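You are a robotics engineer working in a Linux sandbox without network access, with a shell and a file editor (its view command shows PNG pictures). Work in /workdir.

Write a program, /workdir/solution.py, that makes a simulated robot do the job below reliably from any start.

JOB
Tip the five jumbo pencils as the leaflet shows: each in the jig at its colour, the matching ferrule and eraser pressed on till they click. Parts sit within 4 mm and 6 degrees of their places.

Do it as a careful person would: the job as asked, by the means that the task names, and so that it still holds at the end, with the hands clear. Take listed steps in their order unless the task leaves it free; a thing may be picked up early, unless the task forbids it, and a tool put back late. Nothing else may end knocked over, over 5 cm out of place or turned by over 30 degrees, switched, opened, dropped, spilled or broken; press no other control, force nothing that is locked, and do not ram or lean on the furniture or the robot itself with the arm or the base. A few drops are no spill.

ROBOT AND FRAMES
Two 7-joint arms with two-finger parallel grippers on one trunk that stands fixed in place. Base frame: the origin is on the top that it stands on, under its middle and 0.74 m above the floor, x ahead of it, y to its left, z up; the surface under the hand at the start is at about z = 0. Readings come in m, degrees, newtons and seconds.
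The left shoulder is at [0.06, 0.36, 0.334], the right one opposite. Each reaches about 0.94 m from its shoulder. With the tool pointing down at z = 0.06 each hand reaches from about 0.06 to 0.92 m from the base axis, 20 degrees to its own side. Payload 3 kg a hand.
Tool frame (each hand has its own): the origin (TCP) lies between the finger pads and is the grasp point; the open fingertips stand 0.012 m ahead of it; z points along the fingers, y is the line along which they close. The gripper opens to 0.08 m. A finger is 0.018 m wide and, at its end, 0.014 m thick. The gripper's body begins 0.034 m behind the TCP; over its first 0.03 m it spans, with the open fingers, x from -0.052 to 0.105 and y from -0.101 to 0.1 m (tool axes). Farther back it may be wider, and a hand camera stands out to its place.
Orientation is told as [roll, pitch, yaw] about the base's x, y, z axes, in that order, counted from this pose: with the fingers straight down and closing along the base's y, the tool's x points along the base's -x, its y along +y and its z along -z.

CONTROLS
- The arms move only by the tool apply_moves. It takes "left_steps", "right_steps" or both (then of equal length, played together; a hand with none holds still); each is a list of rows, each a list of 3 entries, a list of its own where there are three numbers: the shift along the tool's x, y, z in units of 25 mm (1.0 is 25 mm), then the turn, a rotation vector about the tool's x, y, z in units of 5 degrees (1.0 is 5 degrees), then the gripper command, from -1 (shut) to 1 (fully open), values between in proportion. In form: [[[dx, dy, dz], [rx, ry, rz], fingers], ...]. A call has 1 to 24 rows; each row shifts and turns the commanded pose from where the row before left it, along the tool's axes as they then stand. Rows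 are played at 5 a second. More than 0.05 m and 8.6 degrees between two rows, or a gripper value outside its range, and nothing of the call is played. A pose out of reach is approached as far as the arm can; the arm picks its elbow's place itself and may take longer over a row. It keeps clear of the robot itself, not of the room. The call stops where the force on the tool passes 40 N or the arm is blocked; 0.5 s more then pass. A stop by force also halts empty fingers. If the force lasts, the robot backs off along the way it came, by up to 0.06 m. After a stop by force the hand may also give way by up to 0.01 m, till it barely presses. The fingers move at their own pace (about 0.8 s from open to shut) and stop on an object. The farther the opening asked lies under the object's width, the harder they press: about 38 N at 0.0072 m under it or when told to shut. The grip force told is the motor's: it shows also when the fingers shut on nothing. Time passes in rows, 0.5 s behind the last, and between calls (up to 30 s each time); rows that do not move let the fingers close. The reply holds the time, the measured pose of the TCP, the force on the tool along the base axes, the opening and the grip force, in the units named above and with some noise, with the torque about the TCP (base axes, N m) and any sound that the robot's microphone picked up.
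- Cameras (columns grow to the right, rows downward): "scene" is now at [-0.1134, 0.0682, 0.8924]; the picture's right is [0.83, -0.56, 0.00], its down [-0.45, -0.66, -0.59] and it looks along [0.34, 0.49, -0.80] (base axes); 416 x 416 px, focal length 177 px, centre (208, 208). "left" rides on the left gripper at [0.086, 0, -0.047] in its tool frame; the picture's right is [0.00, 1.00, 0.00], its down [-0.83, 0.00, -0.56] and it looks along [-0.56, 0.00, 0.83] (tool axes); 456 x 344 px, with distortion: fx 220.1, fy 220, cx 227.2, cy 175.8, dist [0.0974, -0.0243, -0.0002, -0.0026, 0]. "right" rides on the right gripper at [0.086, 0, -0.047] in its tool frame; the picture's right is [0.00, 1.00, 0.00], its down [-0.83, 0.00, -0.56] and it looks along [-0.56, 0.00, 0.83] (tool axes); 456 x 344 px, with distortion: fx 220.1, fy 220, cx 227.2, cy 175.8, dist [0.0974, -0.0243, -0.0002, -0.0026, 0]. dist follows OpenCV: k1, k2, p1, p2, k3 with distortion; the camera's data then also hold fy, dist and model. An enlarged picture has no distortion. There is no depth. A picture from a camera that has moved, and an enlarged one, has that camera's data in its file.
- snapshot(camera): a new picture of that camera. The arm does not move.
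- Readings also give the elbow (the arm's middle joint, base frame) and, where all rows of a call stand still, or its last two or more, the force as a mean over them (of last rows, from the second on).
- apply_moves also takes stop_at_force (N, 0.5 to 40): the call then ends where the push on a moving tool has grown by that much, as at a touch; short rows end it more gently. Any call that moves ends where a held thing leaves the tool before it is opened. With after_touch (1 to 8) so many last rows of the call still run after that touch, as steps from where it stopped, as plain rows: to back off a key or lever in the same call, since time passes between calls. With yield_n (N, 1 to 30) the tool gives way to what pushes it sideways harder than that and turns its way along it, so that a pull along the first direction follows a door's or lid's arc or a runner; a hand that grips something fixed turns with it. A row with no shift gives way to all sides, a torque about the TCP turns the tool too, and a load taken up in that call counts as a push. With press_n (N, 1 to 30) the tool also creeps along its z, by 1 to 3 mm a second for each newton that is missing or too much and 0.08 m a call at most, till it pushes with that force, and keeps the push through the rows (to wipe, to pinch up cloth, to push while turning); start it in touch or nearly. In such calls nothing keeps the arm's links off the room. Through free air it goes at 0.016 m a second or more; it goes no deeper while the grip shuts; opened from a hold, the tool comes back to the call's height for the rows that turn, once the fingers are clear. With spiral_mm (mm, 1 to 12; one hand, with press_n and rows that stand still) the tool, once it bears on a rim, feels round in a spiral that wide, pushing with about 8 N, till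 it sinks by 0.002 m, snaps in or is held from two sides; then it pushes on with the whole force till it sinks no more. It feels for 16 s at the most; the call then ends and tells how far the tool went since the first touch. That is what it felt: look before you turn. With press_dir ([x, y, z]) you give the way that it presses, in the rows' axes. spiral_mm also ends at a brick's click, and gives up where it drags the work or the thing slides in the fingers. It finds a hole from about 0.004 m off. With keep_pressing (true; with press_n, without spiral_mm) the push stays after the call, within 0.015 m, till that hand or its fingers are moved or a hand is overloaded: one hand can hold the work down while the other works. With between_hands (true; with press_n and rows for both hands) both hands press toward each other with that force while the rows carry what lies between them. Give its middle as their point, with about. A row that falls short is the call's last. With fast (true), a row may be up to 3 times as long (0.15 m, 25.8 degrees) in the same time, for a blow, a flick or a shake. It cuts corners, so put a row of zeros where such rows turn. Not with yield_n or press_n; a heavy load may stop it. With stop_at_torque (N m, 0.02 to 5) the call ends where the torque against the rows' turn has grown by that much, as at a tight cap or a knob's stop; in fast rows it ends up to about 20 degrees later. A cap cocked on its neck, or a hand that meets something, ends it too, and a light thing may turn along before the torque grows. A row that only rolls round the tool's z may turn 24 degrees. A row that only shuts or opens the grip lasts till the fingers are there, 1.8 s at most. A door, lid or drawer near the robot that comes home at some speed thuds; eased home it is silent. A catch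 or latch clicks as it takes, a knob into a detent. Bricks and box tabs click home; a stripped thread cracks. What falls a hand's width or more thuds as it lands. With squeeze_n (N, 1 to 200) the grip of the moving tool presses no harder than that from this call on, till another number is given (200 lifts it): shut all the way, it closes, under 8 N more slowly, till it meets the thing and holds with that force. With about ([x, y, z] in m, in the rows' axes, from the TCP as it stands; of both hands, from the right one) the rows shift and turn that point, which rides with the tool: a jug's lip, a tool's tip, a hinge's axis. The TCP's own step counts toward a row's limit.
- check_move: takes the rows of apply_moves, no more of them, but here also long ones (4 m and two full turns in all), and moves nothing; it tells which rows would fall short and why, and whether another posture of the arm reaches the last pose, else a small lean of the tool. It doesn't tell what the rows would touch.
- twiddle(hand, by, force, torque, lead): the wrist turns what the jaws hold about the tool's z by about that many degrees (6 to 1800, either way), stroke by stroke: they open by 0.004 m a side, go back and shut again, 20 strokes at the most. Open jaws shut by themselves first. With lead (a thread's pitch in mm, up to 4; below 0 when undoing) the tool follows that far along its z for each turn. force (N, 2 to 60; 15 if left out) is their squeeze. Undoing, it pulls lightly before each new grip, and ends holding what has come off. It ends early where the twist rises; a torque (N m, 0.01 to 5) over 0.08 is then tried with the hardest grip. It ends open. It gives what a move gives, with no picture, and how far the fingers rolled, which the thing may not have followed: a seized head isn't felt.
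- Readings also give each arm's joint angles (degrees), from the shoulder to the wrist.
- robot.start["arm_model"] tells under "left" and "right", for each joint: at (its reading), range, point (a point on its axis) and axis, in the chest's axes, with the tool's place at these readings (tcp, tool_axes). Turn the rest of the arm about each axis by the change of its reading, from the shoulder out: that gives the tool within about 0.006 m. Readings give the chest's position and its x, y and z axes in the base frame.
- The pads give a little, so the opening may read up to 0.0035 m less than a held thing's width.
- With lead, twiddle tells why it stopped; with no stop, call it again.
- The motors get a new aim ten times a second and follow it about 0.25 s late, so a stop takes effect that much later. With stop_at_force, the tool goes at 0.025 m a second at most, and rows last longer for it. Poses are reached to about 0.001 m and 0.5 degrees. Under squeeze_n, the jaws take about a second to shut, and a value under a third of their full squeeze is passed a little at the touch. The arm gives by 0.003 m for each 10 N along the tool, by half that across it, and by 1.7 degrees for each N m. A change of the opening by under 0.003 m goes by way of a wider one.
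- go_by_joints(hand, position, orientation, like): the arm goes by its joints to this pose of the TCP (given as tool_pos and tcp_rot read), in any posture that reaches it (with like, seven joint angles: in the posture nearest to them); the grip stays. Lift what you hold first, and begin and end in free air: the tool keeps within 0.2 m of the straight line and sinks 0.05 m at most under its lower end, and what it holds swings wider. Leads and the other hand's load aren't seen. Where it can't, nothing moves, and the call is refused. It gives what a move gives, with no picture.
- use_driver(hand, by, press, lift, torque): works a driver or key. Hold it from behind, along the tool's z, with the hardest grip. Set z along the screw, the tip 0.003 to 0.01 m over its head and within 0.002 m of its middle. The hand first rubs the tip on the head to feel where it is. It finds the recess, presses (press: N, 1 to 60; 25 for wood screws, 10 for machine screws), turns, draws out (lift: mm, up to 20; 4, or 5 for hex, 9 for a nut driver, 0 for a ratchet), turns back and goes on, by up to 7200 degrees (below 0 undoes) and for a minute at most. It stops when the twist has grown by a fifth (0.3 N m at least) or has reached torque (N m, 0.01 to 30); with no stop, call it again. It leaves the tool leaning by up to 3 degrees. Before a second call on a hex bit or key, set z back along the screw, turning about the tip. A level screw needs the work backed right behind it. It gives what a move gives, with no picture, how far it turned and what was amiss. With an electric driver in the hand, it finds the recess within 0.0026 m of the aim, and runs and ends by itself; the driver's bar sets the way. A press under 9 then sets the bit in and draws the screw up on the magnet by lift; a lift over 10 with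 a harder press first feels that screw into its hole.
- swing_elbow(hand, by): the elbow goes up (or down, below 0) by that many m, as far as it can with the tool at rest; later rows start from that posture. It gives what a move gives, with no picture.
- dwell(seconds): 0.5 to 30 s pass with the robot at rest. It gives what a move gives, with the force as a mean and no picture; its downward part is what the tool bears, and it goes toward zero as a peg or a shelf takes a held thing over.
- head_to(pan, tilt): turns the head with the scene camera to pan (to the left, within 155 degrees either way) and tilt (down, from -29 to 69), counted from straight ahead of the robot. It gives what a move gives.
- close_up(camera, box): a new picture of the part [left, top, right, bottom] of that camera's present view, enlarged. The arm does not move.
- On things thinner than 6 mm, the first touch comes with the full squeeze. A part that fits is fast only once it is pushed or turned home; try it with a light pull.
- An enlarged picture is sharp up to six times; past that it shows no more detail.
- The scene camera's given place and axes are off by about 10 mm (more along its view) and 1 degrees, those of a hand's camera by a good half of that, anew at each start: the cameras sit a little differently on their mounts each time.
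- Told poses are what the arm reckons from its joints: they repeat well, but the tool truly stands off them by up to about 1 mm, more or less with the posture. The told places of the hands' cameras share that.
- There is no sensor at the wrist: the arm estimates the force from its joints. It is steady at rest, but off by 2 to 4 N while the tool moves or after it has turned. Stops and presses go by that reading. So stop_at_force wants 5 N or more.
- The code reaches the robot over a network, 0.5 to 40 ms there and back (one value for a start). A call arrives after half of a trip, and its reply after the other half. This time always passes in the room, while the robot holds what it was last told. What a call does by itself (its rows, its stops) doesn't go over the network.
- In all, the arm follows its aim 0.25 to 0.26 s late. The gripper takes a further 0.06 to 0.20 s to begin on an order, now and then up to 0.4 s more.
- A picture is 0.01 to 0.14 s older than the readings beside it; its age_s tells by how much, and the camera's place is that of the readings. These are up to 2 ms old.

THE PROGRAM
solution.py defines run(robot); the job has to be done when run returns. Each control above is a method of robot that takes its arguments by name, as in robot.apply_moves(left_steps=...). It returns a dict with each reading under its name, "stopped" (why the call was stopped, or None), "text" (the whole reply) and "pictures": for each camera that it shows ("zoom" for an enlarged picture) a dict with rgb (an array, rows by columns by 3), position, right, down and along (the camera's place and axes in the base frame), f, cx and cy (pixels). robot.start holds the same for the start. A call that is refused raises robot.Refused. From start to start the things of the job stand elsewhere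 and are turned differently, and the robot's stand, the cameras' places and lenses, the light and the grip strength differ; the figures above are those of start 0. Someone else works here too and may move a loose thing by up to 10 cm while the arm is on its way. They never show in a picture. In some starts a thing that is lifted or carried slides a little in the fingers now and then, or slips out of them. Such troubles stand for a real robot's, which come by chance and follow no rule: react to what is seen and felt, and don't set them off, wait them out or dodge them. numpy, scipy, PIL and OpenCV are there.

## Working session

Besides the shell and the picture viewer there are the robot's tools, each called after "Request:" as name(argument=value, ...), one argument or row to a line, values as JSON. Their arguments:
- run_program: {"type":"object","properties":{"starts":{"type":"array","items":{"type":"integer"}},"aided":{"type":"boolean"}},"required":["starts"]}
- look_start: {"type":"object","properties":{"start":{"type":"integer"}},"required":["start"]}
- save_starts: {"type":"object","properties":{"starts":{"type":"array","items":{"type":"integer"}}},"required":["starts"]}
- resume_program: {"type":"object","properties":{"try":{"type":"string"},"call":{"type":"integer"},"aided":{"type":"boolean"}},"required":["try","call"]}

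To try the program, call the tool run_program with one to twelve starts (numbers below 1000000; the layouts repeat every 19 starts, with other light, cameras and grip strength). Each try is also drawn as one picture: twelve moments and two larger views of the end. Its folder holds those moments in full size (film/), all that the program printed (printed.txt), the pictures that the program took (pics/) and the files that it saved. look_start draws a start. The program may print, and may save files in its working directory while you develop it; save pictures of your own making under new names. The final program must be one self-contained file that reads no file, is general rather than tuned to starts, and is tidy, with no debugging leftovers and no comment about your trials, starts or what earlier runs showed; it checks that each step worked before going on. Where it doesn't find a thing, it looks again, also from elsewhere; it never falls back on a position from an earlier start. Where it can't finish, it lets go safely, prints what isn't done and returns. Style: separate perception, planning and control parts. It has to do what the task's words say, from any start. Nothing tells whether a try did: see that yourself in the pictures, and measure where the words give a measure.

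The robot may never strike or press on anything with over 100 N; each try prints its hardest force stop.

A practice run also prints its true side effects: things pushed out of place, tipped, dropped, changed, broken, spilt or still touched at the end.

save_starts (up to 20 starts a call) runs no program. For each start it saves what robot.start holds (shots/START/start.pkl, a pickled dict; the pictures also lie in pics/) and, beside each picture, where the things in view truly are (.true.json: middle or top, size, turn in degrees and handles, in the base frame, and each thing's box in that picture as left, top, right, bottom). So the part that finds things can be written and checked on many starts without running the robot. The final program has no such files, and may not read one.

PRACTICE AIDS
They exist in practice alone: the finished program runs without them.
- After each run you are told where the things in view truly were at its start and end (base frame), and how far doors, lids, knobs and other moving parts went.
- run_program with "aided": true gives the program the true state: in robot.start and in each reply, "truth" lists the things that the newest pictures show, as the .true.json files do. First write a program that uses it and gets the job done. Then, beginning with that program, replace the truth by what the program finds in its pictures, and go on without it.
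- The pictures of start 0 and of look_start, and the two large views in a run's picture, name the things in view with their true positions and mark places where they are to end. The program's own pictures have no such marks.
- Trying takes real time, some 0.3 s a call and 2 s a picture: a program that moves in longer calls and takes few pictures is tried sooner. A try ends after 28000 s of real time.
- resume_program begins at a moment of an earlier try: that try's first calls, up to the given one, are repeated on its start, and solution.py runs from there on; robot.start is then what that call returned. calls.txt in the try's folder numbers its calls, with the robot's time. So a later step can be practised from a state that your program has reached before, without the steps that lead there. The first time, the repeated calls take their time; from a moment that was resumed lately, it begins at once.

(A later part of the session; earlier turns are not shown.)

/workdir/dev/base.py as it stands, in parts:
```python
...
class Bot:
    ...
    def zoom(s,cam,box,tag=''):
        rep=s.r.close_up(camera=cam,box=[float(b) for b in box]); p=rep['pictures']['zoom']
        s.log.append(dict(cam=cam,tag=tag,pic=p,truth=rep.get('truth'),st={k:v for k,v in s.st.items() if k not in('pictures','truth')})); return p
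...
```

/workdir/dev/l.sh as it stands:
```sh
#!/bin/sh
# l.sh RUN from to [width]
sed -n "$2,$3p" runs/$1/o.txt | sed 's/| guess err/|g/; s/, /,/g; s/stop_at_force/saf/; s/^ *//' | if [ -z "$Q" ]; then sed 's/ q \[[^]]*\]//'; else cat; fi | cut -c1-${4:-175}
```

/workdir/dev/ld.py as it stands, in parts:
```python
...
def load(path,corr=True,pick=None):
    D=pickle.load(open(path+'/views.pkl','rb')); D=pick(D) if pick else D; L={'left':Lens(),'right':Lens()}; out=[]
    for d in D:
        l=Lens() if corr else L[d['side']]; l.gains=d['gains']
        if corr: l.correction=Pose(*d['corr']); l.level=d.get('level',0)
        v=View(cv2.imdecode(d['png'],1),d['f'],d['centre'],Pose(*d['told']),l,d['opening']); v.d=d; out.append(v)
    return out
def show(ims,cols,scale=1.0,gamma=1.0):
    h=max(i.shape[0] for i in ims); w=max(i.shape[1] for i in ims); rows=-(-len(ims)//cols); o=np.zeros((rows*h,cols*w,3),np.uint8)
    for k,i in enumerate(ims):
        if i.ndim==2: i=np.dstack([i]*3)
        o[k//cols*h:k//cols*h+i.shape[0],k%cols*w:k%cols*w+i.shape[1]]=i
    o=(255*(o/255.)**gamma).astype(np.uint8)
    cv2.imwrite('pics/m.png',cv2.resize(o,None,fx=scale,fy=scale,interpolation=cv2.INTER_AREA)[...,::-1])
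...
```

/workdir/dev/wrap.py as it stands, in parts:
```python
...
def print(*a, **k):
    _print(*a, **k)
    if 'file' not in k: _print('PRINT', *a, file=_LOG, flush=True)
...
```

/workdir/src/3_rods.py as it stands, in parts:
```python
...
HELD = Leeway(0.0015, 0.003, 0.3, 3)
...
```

```bash
cd /workdir && dev/l.sh 021_start38 96 116; echo; dev/l.sh 021_start39 100 128; echo; dev/l.sh 021_start39 432 446; echo;  dev/l.sh 021_start39 518 580
```

```text
#224 go l 182.2 [0.2812,0.4887,0.2163] [0.3,38.1,80.4] F [6.4,-0.1,-1.6] 0.026 {'dq': 0.9}  
#225 ap l 182.9 [0.2813,0.4885,0.2168] [0.2,38.0,80.2] F [6.5,0.1,-1.3] 0.026   
fit v9 n1 green eraser  match 0.99 moved [0.3,0.1,0.3] err [-0.5,-0.2,-1.1] tilt 0.0/0 |g [-0.9,-0.3,-1.0] tilt 0.0/0
fit v9 n1 green eraser  match 0.99 moved [0.3,0.1,0.3] err [-0.5,-0.2,-1.1] tilt 0.0/0 |g [-0.9,-0.3,-1.0] tilt 0.0/0
#228 ap l 185.5 [0.2253,0.4559,0.056] [-0.3,38.1,79.7] F [6.2,1.3,-1.0] 0.026   
#229 ap l 186.4 [0.2252,0.4558,0.0561] [-0.3,38.1,79.7] F [6.0,1.2,-0.6] 0.026   
fit v10 n1 green eraser  match 0.99 moved [0.2,-0.0,0.2] err [-0.2,-0.2,-1.1] tilt 0.0/0 |g [-0.5,-0.2,-1.1] tilt 0.0/0
fit v10 n2 green eraser  match 0.99 moved [-0.1,-0.0,0.3] err [-0.4,-0.2,-1.4] tilt 0.0/0 |g [-0.5,-0.2,-1.1] tilt 0.0/0
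#231 ap l 187.4 [0.2254,0.4545,0.055] [0.2,37.8,80.1] F [6.0,1.3,-0.3] 0.026   
#232 ap l 190.1 [0.2254,0.4543,0.0263] [0.2,37.8,80.1] F [1.6,0.7,-0.6] 0.026 {'saf': 9}  
#233 ap l 191.7 [0.2254,0.4543,0.0262] [0.2,37.8,80.1] F [1.2,0.3,-0.6] 0.0097   
#234 ap l 193.6 [0.2254,0.4546,0.0559] [0.2,37.8,80.1] F [-1.9,-0.8,-1.6] 0.0097 {'saf': 20}  
#235 ap l 196.1 [0.281,0.4891,0.2171] [0.0,38.3,80.0] F [-1.3,-0.8,-0.9] 0.0097   
fit v11 n1 green eraser HELD match 0.99 moved [0.1,-0.1,0.2] err [-1.2,0.0,-1.7] tilt 0.6/0 |g [-1.4,0.1,-1.6] tilt 0.4/0
> set_down left cpu 91
#237 go l 197.8 [0.4006,0.5932,0.2177] [0.1,37.6,80.1] F [-1.9,-1.0,0.8] 0.0099 {'dq': 7.1}  
#238 ap l 198.5 [0.4006,0.593,0.2174] [0.2,37.5,80.2] F [-2.1,-0.8,1.3] 0.0   ['heard: thud']
!! MISHAP in set_down the green eraser slipped out
PRINT Setback: the green eraser slipped out
> look_again cpu 91
#240 ap l 200.3 [0.4005,0.5931,0.2174] [0.2,37.5,80.2] F [-2.0,-0.7,1.4] 0.026   

#234 ap l 141.0 [0.28,-0.0027,0.3017] [0.0,20.2,90.0] F [1.4,0.6,3.4] 0.08   
#236 go l 142.9 [0.4053,0.2483,0.4124] [-11.0,5.8,59.7] F [0.4,0.3,2.0] 0.08 {'dq': 1.7}  
#237 go l 144.8 [0.2988,0.5618,0.4572] [-0.2,0.2,39.8] F [1.3,-0.7,2.5] 0.08 {'dq': 0.4}  
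#238 ap l 145.5 [0.2991,0.5614,0.4572] [0.0,0.2,39.9] F [0.9,-0.9,2.1] 0.08   
BENCH rp [0.379,0.25,0.076]; yp [0.255,0.231,0.076]; gp [0.421,0.256,0.077]; bp [0.296,0.237,0.076]; pp [0.337,0.243,0.077]; rf [0.263,-0.183,0.015]; yf [0.382,-0.124,0.008]; 
PLAN yellow eraser left cost 3.1 place [0.3895,0.0003,0.0055] cpu 23.3
> pick left yellow eraser cpu 69
#239 ap l 177.4 [0.2991,0.5613,0.4571] [0.0,0.2,39.9] F [0.8,0.6,0.9] 0.0262   
#240 go l 180.0 [0.5118,0.2806,0.3522] [7.8,3.4,-24.8] F [0.2,0.6,0.9] 0.0262 {'dq': 0.4}  
#241 go l 181.7 [0.3081,-0.1419,0.1994] [-0.1,0.4,-93.4] F [1.1,0.9,0.3] 0.0262 {'dq': 0.5}  
#242 ap l 183.2 [0.309,-0.1423,0.1988] [-0.1,0.0,-93.4] F [-0.2,0.3,0.5] 0.0262   
fit v9 n1 yellow eraser  match 0.88 moved [-0.5,0.1,0.6] err [0.5,0.2,-0.4] tilt 89.1/90 |g [1.0,0.1,0.2] tilt 88.9/90
fit v9 n1 yellow eraser  match 0.88 moved [-0.5,0.1,0.6] err [0.5,0.2,-0.4] tilt 89.1/90 |g [1.0,0.1,0.2] tilt 88.9/90
#245 ap l 185.5 [0.3085,-0.1432,0.0433] [0.0,0.0,-93.5] F [0.6,1.9,1.3] 0.0262   
#246 ap l 186.4 [0.3085,-0.1432,0.0434] [0.0,0.0,-93.5] F [1.0,1.8,1.3] 0.0262   
fit v10 n1 yellow eraser  match 0.74 moved [-0.0,0.1,-0.3] err [0.5,0.3,-0.1] tilt 89.1/90 |g [0.5,0.2,-0.4] tilt 89.1/90
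fit v10 n2 yellow eraser  match 0.82 moved [0.1,0.0,-0.3] err [0.5,0.2,-0.1] tilt 89.5/90 |g [0.5,0.2,-0.4] tilt 89.1/90
#248 ap l 187.4 [0.3075,-0.1431,0.0435] [0.0,0.0,-93.5] F [1.8,0.3,1.2] 0.0262   
#249 ap l 190.3 [0.3073,-0.1433,0.0124] [0.0,0.0,-93.5] F [-1.9,0.2,-0.6] 0.0262 {'saf': 9}  
#250 ap l 191.8 [0.3072,-0.1433,0.0124] [0.0,0.0,-93.5] F [-1.5,-0.1,-1.2] 0.0098   
#251 ap l 193.7 [0.3081,-0.1424,0.0423] [0.0,0.0,-93.5] F [1.2,0.4,-1.0] 0.0098 {'saf': 20}  
#252 ap l 195.7 [0.3073,-0.1436,0.1619] [0.1,-0.3,-93.6] F [1.4,0.3,-0.4] 0.0  stopped in row 8 (left hand): the held thing left the tool; the commanded pose is now the measur
!! MISHAP in pick the left arm stopped: stopped in row 8 (left hand): the held thing left the tool; the commanded pose is now the measured one
PRINT Setback: the left arm stopped: stopped in row 8 (left hand): the held thing left the tool; the commanded pose is now the measured one
> look_again cpu 69
#253 ap l 197.4 [0.3074,-0.1423,0.1606] [0.1,-0.3,-93.6] F [1.3,0.0,0.6] 0.0259   
#254 ap l 199.3 [0.3073,-0.1432,0.1913] [0.1,-0.3,-93.6] F [0.1,0.6,-1.1] 0.0259 {'saf': 20}  
#255 ap l 200.2 [0.3094,-0.1419,0.1983] [0.1,0.2,-93.6] F [-0.2,-0.2,-0.1] 0.0259   
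#256 ap r 202.1 [0.2995,-0.5609,0.4569] [0.2,0.2,-40.0] F [-0.5,-0.6,-0.3] 0.0264   

#608 go r 597.9 [0.4633,-0.3003,0.3435] [-2.6,0.1,9.3] F [-0.8,1.0,-0.5] 0.0259 {'dq': 0.4}  
#609 go r 599.8 [0.299,-0.561,0.4571] [0.1,-0.1,-39.9] F [-0.1,0.9,-1.8] 0.0259 {'dq': 0.2}  
#610 ap r 600.5 [0.2994,-0.5609,0.4571] [0.1,0.0,-39.8] F [-0.3,0.5,-2.8] 0.0259   
#611 go l 602.6 [0.4803,0.2636,0.3542] [9.5,9.2,-26.6] F [2.4,-2.3,1.4] 0.0258 {'dq': 0.5}  
#612 go l 604.4 [0.2382,-0.1189,0.2103] [0.0,12.4,-100.4] F [1.8,-1.9,2.4] 0.0258 {'dq': 1.1}  
#613 ap l 605.0 [0.2387,-0.1188,0.2103] [0.0,12.2,-100.2] F [1.7,-2.5,2.4] 0.0258   
fit v66 n1 blue ferrule  match 0.89 moved [-0.4,0.3,0.1] err [-0.1,1.0,-1.0] tilt 0.0/0 |g [0.3,0.6,-0.8] tilt 0.0/0
fit v66 n1 blue ferrule  match 0.89 moved [-0.4,0.3,0.1] err [-0.1,1.0,-1.0] tilt 0.0/0 |g [0.3,0.6,-0.8] tilt 0.0/0
#616 ap l 607.6 [0.2372,-0.1188,0.0479] [0.0,11.9,-100.1] F [1.8,-0.8,0.7] 0.0258   
#617 ap l 608.5 [0.2374,-0.1189,0.0487] [0.0,11.9,-100.1] F [0.3,0.0,0.7] 0.0258   
fit v67 n1 blue ferrule  match 0.00 moved [0.0,0.0,0.0]  | guess 
!! MISHAP in pick the blue ferrule is not where it was
PRINT Setback: the blue ferrule is not where it was
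> look_again cpu 132
#619 ap l 610.4 [0.2377,-0.1191,0.0784] [0.1,11.8,-99.6] F [1.1,-1.9,-0.1] 0.0258 {'saf': 20}  

#771 go l 720.2 [0.2451,-0.0628,0.2654] [0.6,-12.2,115.4] F [-0.1,-0.1,-0.8] 0.0259 {'dq': 6.2}  
#772 go l 721.1 [0.14,-0.0998,0.2098] [-0.2,-12.2,100.1] F [1.2,2.6,-0.6] 0.0259 {'dq': 2.7}  
#773 ap l 721.8 [0.1405,-0.0997,0.2099] [0.0,-12.0,100.2] F [0.7,0.7,0.0] 0.0259   
fit v84 n1 blue ferrule  match 0.93 moved [-0.5,-0.4,0.2] err [-0.7,-0.4,-1.2] tilt 0.0/0 |g [-0.1,-0.0,-1.1] tilt 0.0/0
fit v84 n1 blue ferrule  match 0.93 moved [-0.5,-0.4,0.2] err [-0.7,-0.4,-1.2] tilt 0.0/0 |g [-0.1,-0.0,-1.1] tilt 0.0/0
#776 ap l 724.4 [0.139,-0.0993,0.0481] [0.1,-12.1,99.8] F [-0.4,1.8,-0.2] 0.0259   
#777 ap l 725.3 [0.1391,-0.0993,0.0483] [0.1,-12.0,99.8] F [-1.0,1.4,-0.2] 0.0259   
fit v85 n1 blue ferrule  match 0.88 moved [0.8,-0.1,-0.4] err [0.2,-0.4,-0.9] tilt 0.0/0 |g [-0.7,-0.4,-1.2] tilt 0.0/0
fit v85 n2 blue ferrule  match 0.89 moved [-0.1,-0.0,0.4] err [-0.8,-0.4,-1.6] tilt 0.0/0 |g [-0.7,-0.4,-1.2] tilt 0.0/0
#779 ap l 726.3 [0.1391,-0.0993,0.0483] [0.1,-12.0,99.8] F [-0.9,1.4,-0.1] 0.0259   
#780 ap l 729.2 [0.14,-0.0982,0.0177] [0.1,-12.0,99.8] F [2.2,-0.7,0.0] 0.0259 {'saf': 9}  
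#781 ap l 730.7 [0.14,-0.0982,0.0177] [0.1,-12.0,99.8] F [2.4,-0.8,0.0] 0.013   
#782 ap l 732.6 [0.1395,-0.0984,0.0479] [0.1,-12.0,99.8] F [-2.4,0.8,-0.9] 0.013 {'saf': 20}  
#783 ap l 735.1 [0.1399,-0.0994,0.2096] [0.0,-12.1,100.2] F [-1.2,-0.1,0.2] 0.013   
fit v86 n1 blue ferrule HELD match 1.00 moved [0.0,0.0,-0.3] err [-0.5,-1.3,-1.5] tilt 0.1/0 |g [-0.5,-1.3,-1.8] tilt 0.2/0
> mount left cpu 162
#785 go l 738.5 [0.3055,-0.0277,0.2095] [0.1,-11.9,-110.3] F [-2.0,1.5,-0.9] 0.013 {'dq': 3.4}  
#786 ap l 739.1 [0.3053,-0.0277,0.2093] [0.1,-11.9,-110.3] F [-2.0,1.6,-1.4] 0.013   
#788 ap l 740.1 [0.3055,-0.0274,0.1929] [-0.2,-12.5,-109.8] F [-0.2,1.7,-0.6] 0.013   
#789 ap l 741.0 [0.2894,-0.0268,0.1927] [-0.2,-12.5,-109.8] F [-2.4,1.6,-2.2] 0.013   
fit v87 n1 blue pencil  match 0.90 moved [-0.4,-0.2,0.1] err [1.4,1.1,0.0] tilt 0.1/0 |g [1.8,1.2,-0.0] tilt 0.0/0
fit v87 n1 blue pencil  match 0.90 moved [-0.4,-0.2,0.1] err [1.4,1.1,0.0] tilt 0.1/0 |g [1.8,1.2,-0.0] tilt 0.0/0
#791 ap l 742.2 [0.3184,-0.0377,0.1937] [-0.2,-12.5,-109.8] F [-2.2,-0.8,-1.4] 0.013   
fit v88 n1 blue pencil  match 0.95 moved [-0.1,-0.0,-0.3] err [1.4,1.0,0.4] tilt 0.1/0 |g [1.4,1.1,0.0] tilt 0.1/0
fit v88 n2 blue pencil  match 0.92 moved [-0.0,-0.0,-0.2] err [1.5,1.1,0.2] tilt 0.2/0 |g [1.4,1.1,0.0] tilt 0.1/0
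fit v89 n1 blue ferrule HELD match 0.96 moved [0.1,-0.1,-0.2] err [-1.1,0.7,-0.9] tilt 0.3/1 |g [-1.2,0.8,-1.1] tilt 0.4/1
#794 ap l 743.2 [0.3041,-0.0283,0.1923] [0.1,-11.8,-109.9] F [-1.8,1.3,-2.2] 0.013   
#795 ap l 745.7 [0.3048,-0.0282,0.1691] [0.1,-11.8,-109.9] F [1.9,-0.4,3.1] 0.013 {'saf': 9}  
#796 ap l 748.2 [0.3052,-0.0283,0.1617] [0.4,-12.0,-109.9] F [-2.9,1.0,-0.1] 0.013 {'saf': 7} stopped in row 10 (left hand): the force on the tool changed by as much as was as
!! MISHAP in mount the blue ferrule did not go home
#797 ap l 750.1 [0.3043,-0.0273,0.1908] [0.4,-12.0,-109.9] F [0.8,-0.4,-0.3] 0.013 {'saf': 20}  
#798 ap l 751.0 [0.3052,-0.0279,0.2098] [-0.2,-12.2,-110.3] F [1.4,-1.7,-1.8] 0.013   
PRINT Trying again: the blue ferrule did not go home
> mount left cpu 162
#799 go l 753.0 [0.3063,-0.0277,0.2092] [-0.3,-12.4,-70.2] F [1.1,-1.8,-1.1] 0.013 {'dq': 2.4}  
#800 ap l 753.6 [0.3062,-0.0277,0.2092] [-0.3,-12.3,-70.3] F [0.6,-1.9,-0.9] 0.013   
#802 ap l 754.6 [0.3045,-0.028,0.1928] [0.4,-12.1,-69.9] F [2.2,-0.8,1.2] 0.013   
#803 ap l 755.7 [0.284,-0.0445,0.1929] [0.4,-12.1,-69.9] F [1.2,0.3,0.4] 0.013   
fit v90 n1 blue pencil  match 0.89 moved [-0.2,-1.6,0.0] err [0.4,0.5,0.0] tilt 0.1/0 |g [0.6,2.1,-0.0] tilt 0.0/0
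fit v90 n1 blue pencil  match 0.89 moved [-0.2,-1.6,0.0] err [0.4,0.5,0.0] tilt 0.1/0 |g [0.6,2.1,-0.0] tilt 0.0/0
#805 ap l 757.0 [0.3308,-0.027,0.1928] [0.4,-12.1,-69.5] F [1.4,-0.4,0.1] 0.013   
fit v91 n1 blue pencil  match 0.87 moved [-0.0,1.1,-0.1] err [0.4,1.6,0.1] tilt 0.1/0 |g [0.4,0.5,0.0] tilt 0.1/0
fit v91 n2 blue pencil  match 0.88 moved [-1.2,0.5,1.8] err [-1.2,1.0,-1.5] tilt 0.2/0 |g [0.4,0.5,0.0] tilt 0.1/0
fit v92 n1 blue ferrule HELD match 0.83 moved [0.0,-0.0,0.1] err [-1.3,0.6,-1.4] tilt 0.4/0 |g [-1.3,0.6,-1.3] tilt 0.4/0
#808 ap l 758.2 [0.3042,-0.0294,0.1911] [-0.2,-12.4,-70.2] F [0.6,-1.4,-1.1] 0.013   
#809 ap l 760.8 [0.3041,-0.0297,0.1668] [-0.1,-12.4,-70.2] F [1.0,0.2,1.1] 0.013 {'saf': 9}  
#810 ap l 763.2 [0.3043,-0.0298,0.1538] [-0.1,-12.4,-70.2] F [-2.0,-0.1,4.1] 0.013 {'saf': 7}  ['heard: snap']
#811 ap l 765.2 [0.3043,-0.0296,0.1538] [-0.1,-12.3,-70.2] F [-1.3,-0.7,-1.3] 0.0259   
#812 ap l 767.1 [0.3043,-0.0294,0.1821] [-0.1,-12.3,-70.2] F [0.7,1.3,0.9] 0.0259 {'saf': 20}  
fit v93 n1 blue ferrule  match 0.89 moved [0.5,-0.0,-0.7] err [-0.5,0.8,-0.5] tilt 0.2/0 |g [-1.1,0.9,-1.1] tilt 0.2/0
fit v93 n1 blue ferrule  match 0.89 moved [0.5,-0.0,-0.7] err [-0.5,0.8,-0.5] tilt 0.2/0 |g [-1.1,0.9,-1.1] tilt 0.2/0
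#814 ap l 768.2 [0.3065,-0.0277,0.209] [-0.1,-12.4,-70.2] F [0.6,0.1,2.1] 0.0259   
PLAN red eraser right cost 1.9 place None cpu 0.9
> pick right red eraser cpu 163
#815 ap r 771.1 [0.2991,-0.5609,0.4576] [0.0,0.0,-39.9] F [-0.7,0.6,-2.9] 0.0256   
#816 go l 773.6 [0.4714,0.2868,0.3363] [0.4,-5.8,-16.4] F [0.3,0.9,4.0] 0.0259 {'dq': 0.9}  
#817 go l 775.3 [0.2987,0.56,0.4574] [-0.1,-0.1,39.9] F [-0.2,1.8,3.3] 0.0259 {'dq': 0.3}  
#818 ap l 776.8 [0.2992,0.5603,0.4573] [0.0,0.1,39.9] F [0.2,2.0,3.2] 0.0259   
#819 go r 778.7 [0.5125,-0.3098,0.3652] [3.4,-2.3,51.8] F [-0.6,0.8,-0.8] 0.0256 {'dq': 0.4}  
#820 go r 780.8 [0.4102,0.0718,0.2137] [0.0,-12.0,140.1] F [-1.3,-0.5,-0.7] 0.0256 {'dq': 0.3}  
#821 ap r 781.5 [0.4102,0.0708,0.2139] [-0.1,-12.1,140.0] F [-1.5,-0.3,-0.3] 0.0256   
fit v94 n1 red eraser  match 0.99 moved [-0.5,0.2,0.2] err [-0.4,-0.7,-0.4] tilt 0.0/0 |g [0.2,-0.9,-0.3] tilt 0.0/0
fit v94 n1 red eraser  match 0.99 moved [-0.5,0.2,0.2] err [-0.4,-0.7,-0.4] tilt 0.0/0 |g [0.2,-0.9,-0.3] tilt 0.0/0
```

```bash
cd /workdir && grep -n "BENCH\|PLAN" runs/021_start43/o.txt | cut -c1-620 | sed 's/, /,/g' | awk 'NR<=1 || /PLAN/' | head -24; dev/l.sh 021_start43 808 900 160 | grep -v " go "
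```

```text
101:BENCH rp [0.318,0.243,0.076]; yp [0.202,0.195,0.077]; gp [0.357,0.259,0.076]; bp [0.24,0.212,0.076]; pp [0.278,0.228,0.076]; rf [0.185,-0.077,0.008]; yf [0.412,-0.143,0.008]; gf [0.26,-0.221,0.006]L; bf [0.094,-0.069,0.009]; pf [0.254,-0.102,0.008]; re [0.41,-0.05,0.011]; ye [0.177,-0.138,0.01]; ge [0.22,-0.114,0.01]; be [0.246,-0.07,0.01]; pe [0.142,-0.25,0.01] seated 0
102:PLAN green ferrule left cost 3.4 place [0.38,0.1397,0.007] cpu 17.7
132:PLAN purple ferrule left cost 5.6 place [0.4,0.0707,0.0] cpu 8.1
161:PLAN red pencil right cost 1.1 place None cpu 11.4
196:PLAN yellow pencil right cost 1.8 place None cpu 1.8
226:PLAN green pencil right cost 0.7 place None cpu 2.0
257:PLAN blue pencil right cost 1.3 place None cpu 1.4
286:PLAN purple pencil right cost 1.2 place None cpu 1.9
317:PLAN red ferrule left cost 3.0 place None cpu 1.3
367:PLAN yellow ferrule left cost 1.6 place None cpu 0.5
406:PLAN green ferrule right cost 7.6 place None cpu 0.4
450:PLAN blue ferrule left cost 3.4 place None cpu 9.4
491:PLAN purple ferrule left cost 2.3 place None cpu 8.3
528:PLAN red ferrule right cost 6.0 place None cpu 7.7
795:PLAN red eraser right cost 4.5 place None cpu 0.6
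835:PLAN yellow eraser left cost 1.8 place None cpu 10.8
897:PLAN blue eraser left cost 5.8 place None cpu 17.4
933:PLAN purple eraser right cost 5.6 place None cpu 16.7
#1480 ap r 1308.3 [0.4092,-0.0512,0.0207] [0.3,-0.1,40.2] F [-1.8,-1.1,-0.7] 0.0259 {'saf': 9}  
#1481 ap r 1310.0 [0.4092,-0.0513,0.0207] [0.3,-0.1,40.2] F [-2.0,-1.0,-1.2] 0.0098   
#1482 ap r 1311.7 [0.4089,-0.0516,0.0512] [0.3,-0.1,40.2] F [1.0,1.0,-0.4] 0.0098 {'saf': 20}  
#1483 ap r 1314.2 [0.4108,-0.0497,0.2121] [-0.1,0.0,39.8] F [0.7,1.5,1.3] 0.0098   
fit v146 n1 red eraser HELD match 0.90 moved [0.0,-0.1,-0.1] err [-0.0,-0.1,-0.3] tilt 0.2/0 |g [-0.0,-0.1,-0.4] tilt 0.1/0
> mount right cpu 343
#1486 ap r 1317.0 [0.3051,0.0666,0.2111] [0.2,-0.3,109.8] F [0.9,0.8,1.7] 0.0098   
#1488 ap r 1317.9 [0.3049,0.0659,0.2053] [-0.3,-0.1,110.3] F [0.5,0.2,1.5] 0.0098   
#1489 ap r 1319.0 [0.3228,0.0879,0.205] [-0.3,-0.1,110.3] F [0.6,0.6,1.7] 0.0098   
fit v147 n1 red ferrule  match 0.97 moved [0.8,-0.1,0.4] err [0.1,-0.4,-0.4] tilt 0.0/0 |g [-0.7,-0.3,0.0] tilt 0.0/0
fit v147 n1 red ferrule  match 0.97 moved [0.8,-0.1,0.4] err [0.1,-0.4,-0.4] tilt 0.0/0 |g [-0.7,-0.3,0.0] tilt 0.0/0
#1491 ap r 1320.4 [0.2765,0.071,0.205] [-0.2,-0.1,110.3] F [1.2,1.1,1.7] 0.0098   
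fit v148 n1 red ferrule  match 0.96 moved [-0.3,-0.0,0.2] err [-0.1,-0.4,-0.6] tilt 0.0/0 |g [0.1,-0.4,-0.4] tilt 0.0/0
fit v148 n2 red ferrule  match 0.95 moved [-0.1,0.0,0.1] err [-0.0,-0.4,-0.6] tilt 0.0/0 |g [0.1,-0.4,-0.4] tilt 0.0/0
fit v149 n1 red eraser HELD match 1.00 moved [-0.0,-0.0,-0.0] err [-0.3,-0.8,-0.2] tilt 0.2/0 |g [-0.2,-0.8,-0.2] tilt 0.2/0
#1494 ap r 1321.6 [0.3048,0.0656,0.2048] [-0.1,-0.1,109.8] F [2.2,1.3,1.4] 0.0098   
#1495 ap r 1324.1 [0.3053,0.0659,0.1794] [-0.1,-0.1,109.8] F [-0.1,0.4,1.9] 0.0098 {'saf': 9}  
#1496 ap r 1326.6 [0.3054,0.0661,0.1663] [-0.2,-0.1,109.9] F [0.4,-0.5,1.2] 0.0098 {'saf': 7}  
#1497 ap r 1329.5 [0.3053,0.0669,0.1662] [-0.3,-0.2,109.9] F [-1.8,1.0,8.1] 0.0098 {'press_n': 8}  
#1498 ap r 1332.4 [0.3054,0.0672,0.1661] [-0.4,-0.3,109.9] F [-1.8,0.7,12.5] 0.0098 {'press_n': 12}  
#1499 ap r 1335.3 [0.3061,0.0673,0.166] [-0.4,-0.3,109.9] F [-1.7,-0.5,14.5] 0.0098 {'press_n': 15}  
#1500 ap r 1337.5 [0.3063,0.0673,0.1663] [-0.4,-0.3,109.9] F [-1.6,-0.2,-0.4] 0.0259   
#1501 ap r 1339.4 [0.3044,0.0655,0.1882] [-0.2,0.2,109.8] F [0.2,0.6,-1.3] 0.0259 {'saf': 20}  
fit v150 n1 red eraser  match 0.90 moved [0.7,1.4,0.0] err [-0.6,-0.9,-0.4] tilt 0.4/0 |g [-1.3,-2.2,-0.4] tilt 0.4/0
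fit v150 n1 red eraser  match 0.90 moved [0.7,1.4,0.0] err [-0.6,-0.9,-0.4] tilt 0.4/0 |g [-1.3,-2.2,-0.4] tilt 0.4/0
#1503 ap r 1340.5 [0.3052,0.0664,0.2113] [0.6,-0.6,109.9] F [0.8,0.5,-0.9] 0.0259   
PLAN yellow eraser left cost 1.8 place None cpu 10.8
> pick left yellow eraser cpu 355
#1504 ap l 1353.3 [0.2998,0.561,0.4572] [0.2,0.2,40.2] F [-4.0,4.3,-0.7] 0.0259   
#1507 ap r 1357.8 [0.2991,-0.5612,0.4577] [-0.1,0.0,-40.0] F [-0.5,-0.6,-0.9] 0.0259   
#1510 ap l 1362.6 [0.177,-0.1387,0.2122] [-0.1,0.0,-119.8] F [-1.1,0.3,-0.9] 0.0259   
fit v151 n1 yellow eraser  match 0.97 moved [0.5,0.5,0.1] err [0.9,0.3,-0.5] tilt 0.0/0 |g [0.5,-0.2,-0.5] tilt 0.0/0
fit v151 n1 yellow eraser  match 0.97 moved [0.5,0.5,0.1] err [0.9,0.3,-0.5] tilt 0.0/0 |g [0.5,-0.2,-0.5] tilt 0.0/0
#1513 ap l 1365.0 [0.1777,-0.1391,0.0528] [-0.1,0.0,-119.9] F [-1.7,-2.1,0.6] 0.0259   
#1514 ap l 1365.8 [0.1779,-0.1391,0.0529] [0.0,0.0,-119.9] F [-1.1,-2.0,0.4] 0.0259   
fit v152 n1 yellow eraser  match 0.98 moved [0.9,0.6,0.3] err [1.8,0.9,-0.8] tilt 0.0/0 |g [0.9,0.3,-0.5] tilt 0.0/0
fit v152 n2 yellow eraser  match 0.92 moved [-0.1,0.4,1.0] err [0.8,0.7,-1.6] tilt 0.0/0 |g [0.9,0.3,-0.5] tilt 0.0/0
#1516 ap l 1366.8 [0.1792,-0.1391,0.0508] [0.0,0.0,-120.4] F [-1.1,-0.7,0.7] 0.0259   
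#1517 ap l 1369.5 [0.1777,-0.1395,0.021] [-0.1,0.0,-120.4] F [-0.8,0.9,-1.7] 0.0259 {'saf': 9}  
#1518 ap l 1371.2 [0.1777,-0.1395,0.021] [-0.1,0.0,-120.4] F [-1.1,1.9,-1.6] 0.0101   
#1519 ap l 1373.1 [0.1776,-0.1395,0.0506] [-0.1,0.0,-120.3] F [1.1,-1.6,-0.2] 0.0101 {'saf': 20}  
#1520 ap l 1375.7 [0.1766,-0.1394,0.2135] [0.1,0.0,-119.9] F [3.1,-1.7,1.4] 0.0101   
fit v153 n1 yellow eraser HELD match 1.00 moved [-0.5,0.0,-1.4] err [1.5,0.8,-0.3] tilt 0.4/0 |g [2.0,0.8,-1.7] tilt 0.0/0
> mount left cpu 355
#1523 ap l 1378.0 [0.3066,0.018,0.2106] [-0.2,0.4,-80.2] F [1.3,-0.8,0.8] 0.0101   
#1525 ap l 1378.9 [0.3056,0.0181,0.2052] [0.3,0.3,-79.7] F [1.4,-1.5,-0.6] 0.0101   
#1526 ap l 1380.0 [0.284,-0.0008,0.2051] [0.2,0.3,-79.7] F [0.8,-0.3,0.7] 0.0101   
fit v154 n1 yellow ferrule  match 0.95 moved [0.5,0.1,0.7] err [0.7,1.2,-0.7] tilt 0.0/0 |g [0.2,1.1,0.0] tilt 0.0/0
fit v154 n1 yellow ferrule  match 0.95 moved [0.5,0.1,0.7] err [0.7,1.2,-0.7] tilt 0.0/0 |g [0.2,1.1,0.0] tilt 0.0/0
#1528 ap l 1381.4 [0.3328,0.0084,0.2053] [0.3,0.3,-79.7] F [-0.3,-1.4,0.2] 0.0101   
fit v155 n1 yellow ferrule  match 0.96 moved [-0.3,0.3,0.4] err [0.4,1.5,-1.1] tilt 0.0/0 |g [0.7,1.2,-0.7] tilt 0.0/0
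fit v155 n2 yellow ferrule  match 0.96 moved [-0.6,0.2,0.8] err [0.2,1.4,-1.5] tilt 0.0/0 |g [0.7,1.2,-0.7] tilt 0.0/0
fit v156 n1 yellow eraser HELD match 1.00 moved [-0.0,0.0,0.0] err [0.9,1.3,-0.6] tilt 0.3/0 |g [0.9,1.3,-0.5] tilt 0.2/0
#1531 ap l 1382.6 [0.3062,0.0174,0.2028] [-0.1,0.9,-80.1] F [1.0,-0.7,0.6] 0.0101   
#1532 ap l 1385.1 [0.3079,0.0177,0.1784] [-0.1,0.9,-80.1] F [-0.1,-0.3,1.3] 0.0101 {'saf': 9}  
#1533 ap l 1387.3 [0.3076,0.0176,0.1737] [0.3,0.4,-80.1] F [-0.5,-0.6,-2.5] 0.0101 {'saf': 7} stopped in row 9 (left hand): the force on the tool changed by as 
#1534 ap l 1389.3 [0.3069,0.0172,0.204] [0.3,0.4,-80.1] F [-0.6,1.7,1.3] 0.0101 {'saf': 20}  
#1535 ap l 1390.2 [0.3072,0.018,0.2105] [-0.5,0.6,-80.1] F [1.6,0.7,2.3] 0.0101   
> mount left cpu 355
#1538 ap l 1396.1 [0.3056,0.0184,0.2106] [-0.1,0.4,120.3] F [2.3,0.9,2.4] 0.0101   
#1540 ap l 1397.0 [0.3067,0.0182,0.2049] [-0.1,0.5,119.8] F [2.3,-1.2,1.0] 0.0101   
#1541 ap l 1398.2 [0.3214,0.0429,0.2049] [0.0,0.6,119.7] F [0.4,-1.2,0.8] 0.0101   
fit v157 n1 yellow ferrule  match 0.97 moved [1.6,-0.4,0.8] err [1.8,-1.5,-0.8] tilt 0.0/0 |g [0.2,-1.1,0.0] tilt 0.0/0
fit v157 n1 yellow ferrule  match 0.97 moved [1.6,-0.4,0.8] err [1.8,-1.5,-0.8] tilt 0.0/0 |g [0.2,-1.1,0.0] tilt 0.0/0
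#1543 ap l 1399.5 [0.2771,0.0186,0.2049] [0.1,0.5,119.7] F [0.6,0.3,0.8] 0.0101   
fit v158 n1 yellow ferrule  match 0.92 moved [-0.3,0.5,-0.1] err [1.4,-1.0,-0.7] tilt 0.0/0 |g [1.8,-1.5,-0.8] tilt 0.0/0
fit v158 n2 yellow ferrule  match 0.94 moved [-0.6,0.3,0.7] err [1.1,-1.2,-1.5] tilt 0.0/0 |g [1.8,-1.5,-0.8] tilt 0.0/0
fit v159 n1 yellow eraser HELD match 0.96 moved [-0.0,-0.1,0.1] err [1.5,-1.2,-0.5] tilt 0.1/0 |g [1.5,-1.1,-0.4] tilt 0.1/0
#1546 ap l 1400.8 [0.3075,0.0171,0.2036] [0.0,0.5,120.1] F [1.0,-1.6,0.2] 0.0101   
#1547 ap l 1403.3 [0.3062,0.0173,0.1785] [0.0,0.5,120.1] F [-0.3,1.2,0.4] 0.0101 {'saf': 9}  
#1548 ap l 1405.8 [0.3064,0.0163,0.1669] [0.0,0.5,120.1] F [-0.7,0.3,5.7] 0.0101 {'saf': 7}  
#1549 ap l 1408.7 [0.3066,0.0165,0.1668] [0.0,0.6,120.1] F [-0.5,0.5,8.3] 0.0101 {'press_n': 8}  
#1550 ap l 1411.6 [0.3065,0.0163,0.1667] [0.0,0.6,120.1] F [1.1,1.8,9.4] 0.0101 {'press_n': 12}  
#1551 ap l 1414.5 [0.3072,0.0152,0.1666] [0.0,0.7,120.1] F [-0.4,1.7,14.8] 0.0101 {'press_n': 15}  
#1552 ap l 1416.8 [0.3072,0.015,0.1671] [0.0,0.8,120.1] F [0.5,-1.4,1.9] 0.0259   
#1553 ap l 1418.7 [0.3062,0.0164,0.191] [0.0,0.8,120.1] F [-0.8,1.6,-2.0] 0.0259 {'saf': 20}  
fit v160 n1 yellow eraser  match 0.92 moved [-1.4,-0.7,-1.0] err [1.5,-1.3,0.2] tilt 0.2/0 |g [2.9,-0.6,-0.7] tilt 0.2/0
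fit v160 n1 yellow eraser  match 0.92 moved [-1.4,-0.7,-1.0] err [1.5,-1.3,0.2] tilt 0.2/0 |g [2.9,-0.6,-0.7] tilt 0.2/0
#1555 ap l 1419.7 [0.3058,0.0185,0.2108] [-0.3,0.4,120.1] F [-1.7,2.3,-1.9] 0.0259   
PLAN blue eraser left cost 5.8 place None cpu 17.4
> pick left blue eraser cpu 373
```

```bash
cd /workdir && cat > dev/t14.py <<'EOF'
import pickle,re,sys,glob,numpy as np
TN={'pencil':'jumbo pencil','ferrule':'ferrule','eraser':'eraser plug'}
for r in sys.argv[1:]:
    L=open(r+'/o.txt').read().split('\n'); D=pickle.load(open(r+'/views.pkl','rb'))
    for d in D: d['png']=None
    i=0; out=[]
    for i,l in enumerate(L):
        if l.startswith('> mount'):
            j=i+1
            while j<len(L) and not L[j].startswith(('>','PLAN')): j+=1
            seg=L[i:j]; fits=[re.match(r'\s*fit v(\d+) n\d (\w+) (\w+) (HELD)?',x) for x in seg]; fits=[f for f in fits if f]
            if not fits or fits[-1][4] or fits[-1][3]=='pencil': continue
            f=fits[-1]; d=D[int(f[1])]; m=d['fit'][0]
            def tr(k):
                T=[t for t in d['truth'] if t['name']==TN[k]]
                return min(T,key=lambda t:np.linalg.norm(np.subtract(t['centre'],m)[:2])) if T else None
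            t=tr(f[3]); u=tr('pencil' if f[3]=='ferrule' else 'ferrule')
            heard=[('p'+re.search(r"press_n': (\d+)",x)[1] if 'press_n' in x else 'lo') for x in seg if 'snap' in x]
            if t and u: print(r[5:],f[2][0]+f[3][0],heard or 'SILENT','off',np.round(np.subtract(t['centre'],u['centre'])*1000,1),'tilt',t.get('tilt'),u.get('tilt'),'turn',t.get('turn',t.get('yaw')),u.get('turn',u.get('yaw')))
    if '-k' in sys.argv: print(t)
print(t)
EOF
python dev/t14.py runs/021_start43 runs/021_start38 runs/021_start51 runs/021_start46 runs/021_start39
```

```text
021_start43 yf ['lo'] off [ 0.  0. 70.] tilt 0 0 turn -38.0 -122.0
021_start43 gf SILENT off [ 0.  0. 70.] tilt 180 0 turn -55.0 20.0
021_start43 bf ['lo'] off [ 0.  0. 70.] tilt 0 0 turn 2.0 90.0
021_start43 pf ['lo'] off [ 0.  0. 70.] tilt 0 0 turn 158.0 112.0
021_start43 rf ['p8'] off [ 0.  0. 70.] tilt 0 0 turn -115.0 51.0
021_start43 re SILENT off [ 0.  0. 11.] tilt 0 0 turn 76.0 -115.0
021_start43 ye SILENT off [ 0.  0. 12.] tilt 0 0 turn -91.0 -39.0
021_start43 be ['lo'] off [ 0.  0. 11.] tilt 0 0 turn 107.0 2.0
021_start43 pe ['lo'] off [ 0.  0. 11.] tilt 0 0 turn -76.0 158.0
021_start38 rf ['lo'] off [ 0.  0. 70.] tilt 0 0 turn 41.0 -52.0
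021_start38 yf ['lo'] off [ 0.  0. 70.] tilt 0 0 turn -140.0 -158.0
021_start38 gf ['lo'] off [ 0.  0. 70.] tilt 0 0 turn 30.0 -20.0
021_start38 bf ['lo'] off [ 0.  0. 70.] tilt 0 0 turn -122.0 -37.0
021_start38 pf SILENT off [ 0.  0. 70.] tilt 180 0 turn 145.0 -12.0
021_start38 ye ['p8'] off [ 0.  0. 11.] tilt 0 0 turn -107.0 -140.0
021_start38 be ['lo'] off [ 0.  0. 11.] tilt 0 0 turn 159.0 -122.0
021_start38 re ['lo'] off [ 0.  0. 11.] tilt 0 0 turn 89.0 41.0
021_start51 rf ['lo'] off [ 0.  0. 70.] tilt 0 0 turn 117.0 -60.0
021_start51 gf SILENT off [ 0.  0. 70.] tilt 180 0 turn 45.0 -120.0
021_start51 bf ['lo'] off [ 0.  0. 70.] tilt 0 0 turn 39.0 -5.0
021_start51 pf ['lo'] off [ 0.  0. 70.] tilt 0 0 turn 4.0 20.0
021_start51 be ['p8'] off [ 0.  0. 11.] tilt 0 0 turn -158.0 39.0
021_start51 pe ['lo'] off [ 0.  0. 11.] tilt 0 0 turn -91.0 4.0
021_start51 yf SILENT off [ 0.  0. 70.] tilt 180 0 turn -161.0 70.0
021_start46 rf ['p8'] off [ 0.  0. 70.] tilt 0 0 turn -78.0 108.0
021_start46 yf ['lo'] off [ 0.  0. 70.] tilt 0 0 turn 32.0 120.0
021_start46 gf ['lo'] off [ 0.  0. 70.] tilt 0 0 turn 45.0 -59.0
021_start46 bf ['lo'] off [ 0.  0. 70.] tilt 0 0 turn 11.0 -60.0
021_start46 pf ['p8'] off [ 0.  0. 70.] tilt 0 0 turn -35.0 146.0
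021_start46 re ['lo'] off [ 0.  0. 11.] tilt 0 0 turn -126.0 -78.0
021_start46 ye ['lo'] off [ 0.  0. 11.] tilt 0 0 turn 131.0 32.0
021_start46 ge ['lo'] off [ 0.  0. 11.] tilt 0 0 turn -135.0 45.0
021_start46 be ['p8'] off [ 0.  0. 11.] tilt 0 0 turn 67.0 11.0
021_start46 pe ['p8'] off [ 0.  0. 11.] tilt 0 0 turn 79.0 -35.0
021_start39 rf ['lo'] off [ 0.  0. 70.] tilt 0 0 turn -120.0 -40.0
021_start39 yf ['lo'] off [ 0.  0. 70.] tilt 0 0 turn -109.0 -118.0
021_start39 gf ['p8'] off [ 0.  0. 70.] tilt 0 0 turn -5.0 -150.0
021_start39 pf ['lo'] off [ 0.  0. 70.] tilt 0 0 turn -131.0 89.0
021_start39 bf ['lo'] off [ 0.  0. 70.] tilt 0 0 turn 15.0 -137.0
021_start39 re ['p8'] off [ 0.  0. 11.] tilt 0 0 turn 94.0 -120.0
021_start39 ge ['lo'] off [ 0.  0. 11.] tilt 0 0 turn 41.0 -5.0
021_start39 be ['lo'] off [ 0.  0. 11.] tilt 0 0 turn 158.0 15.0
021_start39 pe ['lo'] off [ 0.  0. 11.] tilt 0 0 turn 106.0 -131.0
{'name': 'eraser plug', 'centre': [0.305, -0.076, 0.156], 'size': [0.011, 0.011, 0.021], 'yaw': 106.0, 'tilt': 0, 'foot_top_z': [0.146, 0.167]}
```

```bash
cd /workdir && ls pics | head -50; ls runs | tr '\n' ' '; ls runs/021_start43; rm -f pics/m.png; cat dev/v.py
```

```text
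all1.png
all2.png
b.png
m.png
002_start1 003_start1 004_start0 005_start1 006_start0 006_start1 006_start2 006_start3 006_start4 006_start5 006_start6 006_start7 006_start8 006_start9 007_start10 007_start11 007_start12 007_start13 007_start14 007_start15 007_start16 007_start17 007_start18 008_start1 009_start1 010_start13 011_start1 012_start0 012_start1 013_start19 013_start20 014_start19 014_start20 014_start21 014_start22 014_start23 014_start24 014_start26 014_start27 014_start32 014_start34 015_start22 015_start23 016_start38 016_start39 016_start40 016_start42 016_start46 016_start51 017_start0 017_start1 018_start0 019_start0 020_start0 021_start38 021_start39 021_start40 021_start43 021_start46 021_start51 bench1.pkl
bench10.pkl
bench11.pkl
bench12.pkl
bench13.pkl
bench14.pkl
bench15.pkl
bench16.pkl
bench17.pkl
bench18.pkl
bench19.pkl
bench2.pkl
bench20.pkl
bench21.pkl
bench22.pkl
bench23.pkl
bench24.pkl
bench25.pkl
bench26.pkl
bench27.pkl
bench28.pkl
bench29.pkl
bench3.pkl
bench30.pkl
bench31.pkl
bench32.pkl
bench33.pkl
bench34.pkl
bench35.pkl
bench36.pkl
bench37.pkl
bench38.pkl
bench4.pkl
bench5.pkl
bench6.pkl
bench7.pkl
bench8.pkl
bench9.pkl
calls.txt
film
film.png
o.txt
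pics
printed.txt
solution.py
views.pkl
exec(open('dev/ld.py').read())
ims=[]; C={}
for a in sys.argv[1:]:
    r,ns=a.split(':'); r=r if '_' in r else sorted(glob.glob('runs/*_start'+r))[-1][5:]
    V=C[r]=C.get(r) or load('runs/'+r)
    for n in ns.split(','):
        v=V[int(n)]; im=draw_fit(v,KN[v.d['kind']],v.d['colour'],Pose(*v.d['fit']),v.d['span'],size=260,pad=0.016)
        cv2.putText(im,r[-4:]+':'+n,(3,12),0,0.45,(255,255,255)); ims.append(im)
show(ims,min(6,len(ims)),1,0.8)
```

```bash
cd /workdir && for r in 002_start1 003_start1 004_start0 005_start1 008_start1 009_start1; do echo $r; ls runs/$r runs/$r/pics | grep -v json | tr '\n' ' ' | cut -c1-500; echo; done
```

```text
002_start1
runs/002_start1: pics  runs/002_start1/pics: 000_left.png 000_right.png 000_scene.png 

003_start1
runs/003_start1: calls.txt film film.png pics printed.txt solution.py  runs/003_start1/pics: 000_left.png 000_right.png 000_scene.png 001_zoom.png 002_zoom.png 003_zoom.png 004_zoom.png 005_zoom.png 006_zoom.png 007_zoom.png 008_zoom.png 009_zoom.png 

004_start0
runs/004_start0: calls.txt film film.png log.pkl pics printed.txt solution.py  runs/004_start0/pics: 000_left.png 000_right.png 000_scene.png 008_scene.png 009_zoom.png 010_zoom.png 011_zoom.png 012_zoom.png 013_zoom.png 014_zoom.png 

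005_start1
runs/005_start1: calls.txt film film.png log.pkl pics printed.txt solution.py  runs/005_start1/pics: 000_left.png 000_right.png 000_scene.png 005_left.png 006_zoom.png 008_zoom.png 009_zoom.png 014_right.png 015_zoom.png 018_zoom.png 020_right.png 021_zoom.png 023_zoom.png 026_left.png 027_zoom.png 028_zoom.png 

008_start1
runs/008_start1: calls.txt film film.png pics printed.txt solution.py  runs/008_start1/pics: 000_left.png 000_right.png 000_scene.png 006_zoom.png 008_zoom.png 011_zoom.png 013_zoom.png 015_zoom.png 018_zoom.png 

009_start1
runs/009_start1: calls.txt film film.png log.pkl pics printed.txt solution.py  runs/009_start1/pics: 000_left.png 000_right.png 000_scene.png 006_zoom.png 008_zoom.png 011_zoom.png 013_zoom.png 015_zoom.png 018_zoom.png 020_zoom.png 022_zoom.png 025_zoom.png 027_zoom.png 029_zoom.png 030_left.png 058_scene.png 059_zoom.png 060_zoom.png 062_left.png 063_zoom.png 068_right.png 
```

```bash
cd /workdir && python - <<'EOF'
exec(open('dev/ld.py').read())
fs=sorted(glob.glob('runs/004_start0/pics/*zoom.png'))
show([cv2.imread(f)[...,::-1] for f in fs],3,1.0)
EOF
```

```text
(no output)
```

View /workdir/pics/m.png

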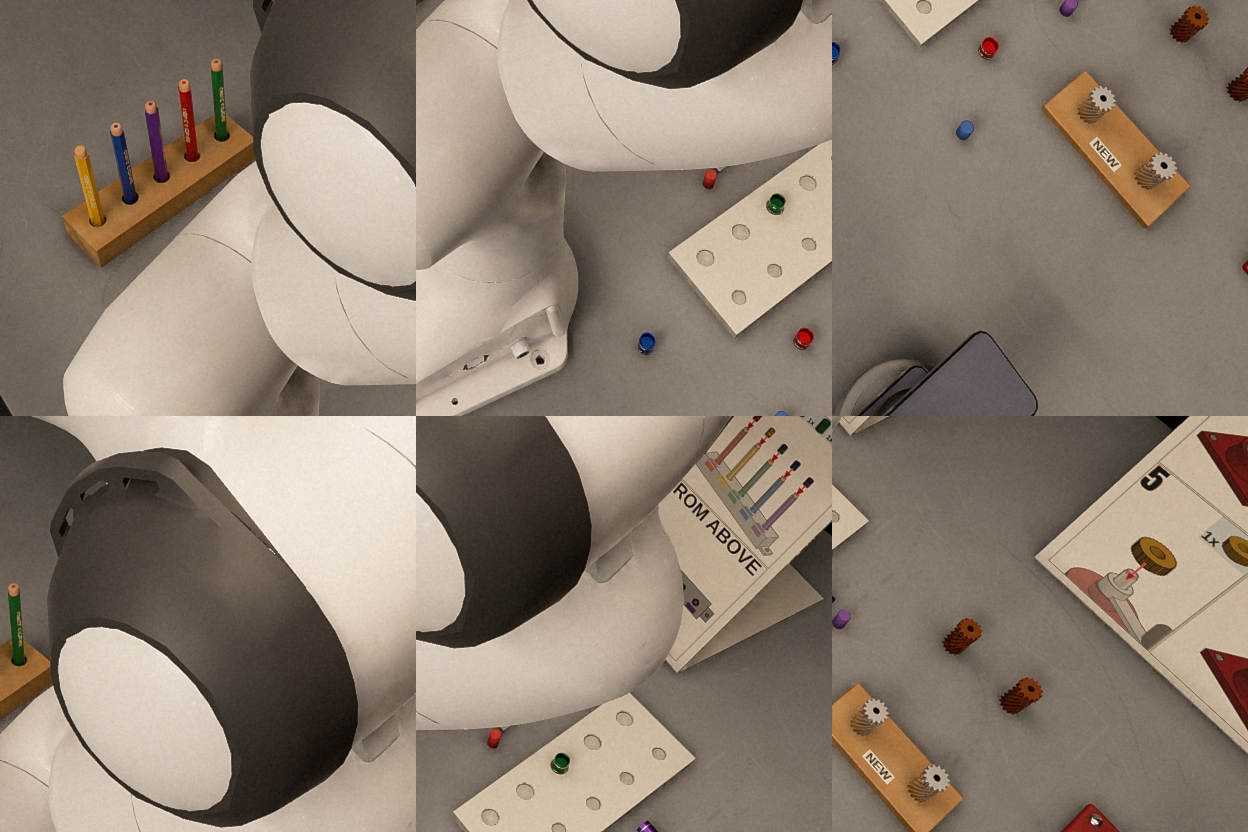

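```bash
cd /workdir && rm pics/m.png; python - <<'EOF'
exec(open('dev/ld.py').read())
fs=sorted(glob.glob('runs/005_start1/pics/*zoom.png')+glob.glob('runs/020_start0/pics/*zoom.png')[-14:]+glob.glob('runs/019_start0/pics/*zoom.png')[-8:])
ims=[]
for f in fs:
    im=cv2.resize(cv2.imread(f)[...,::-1],(228,172)); cv2.putText(im,f[5:8]+' '+f.split('/')[-1][:4],(2,12),0,0.45,(0,255,255)); ims.append(im)
show(ims,7,0.8)
EOF
```

```text
(no output)
```

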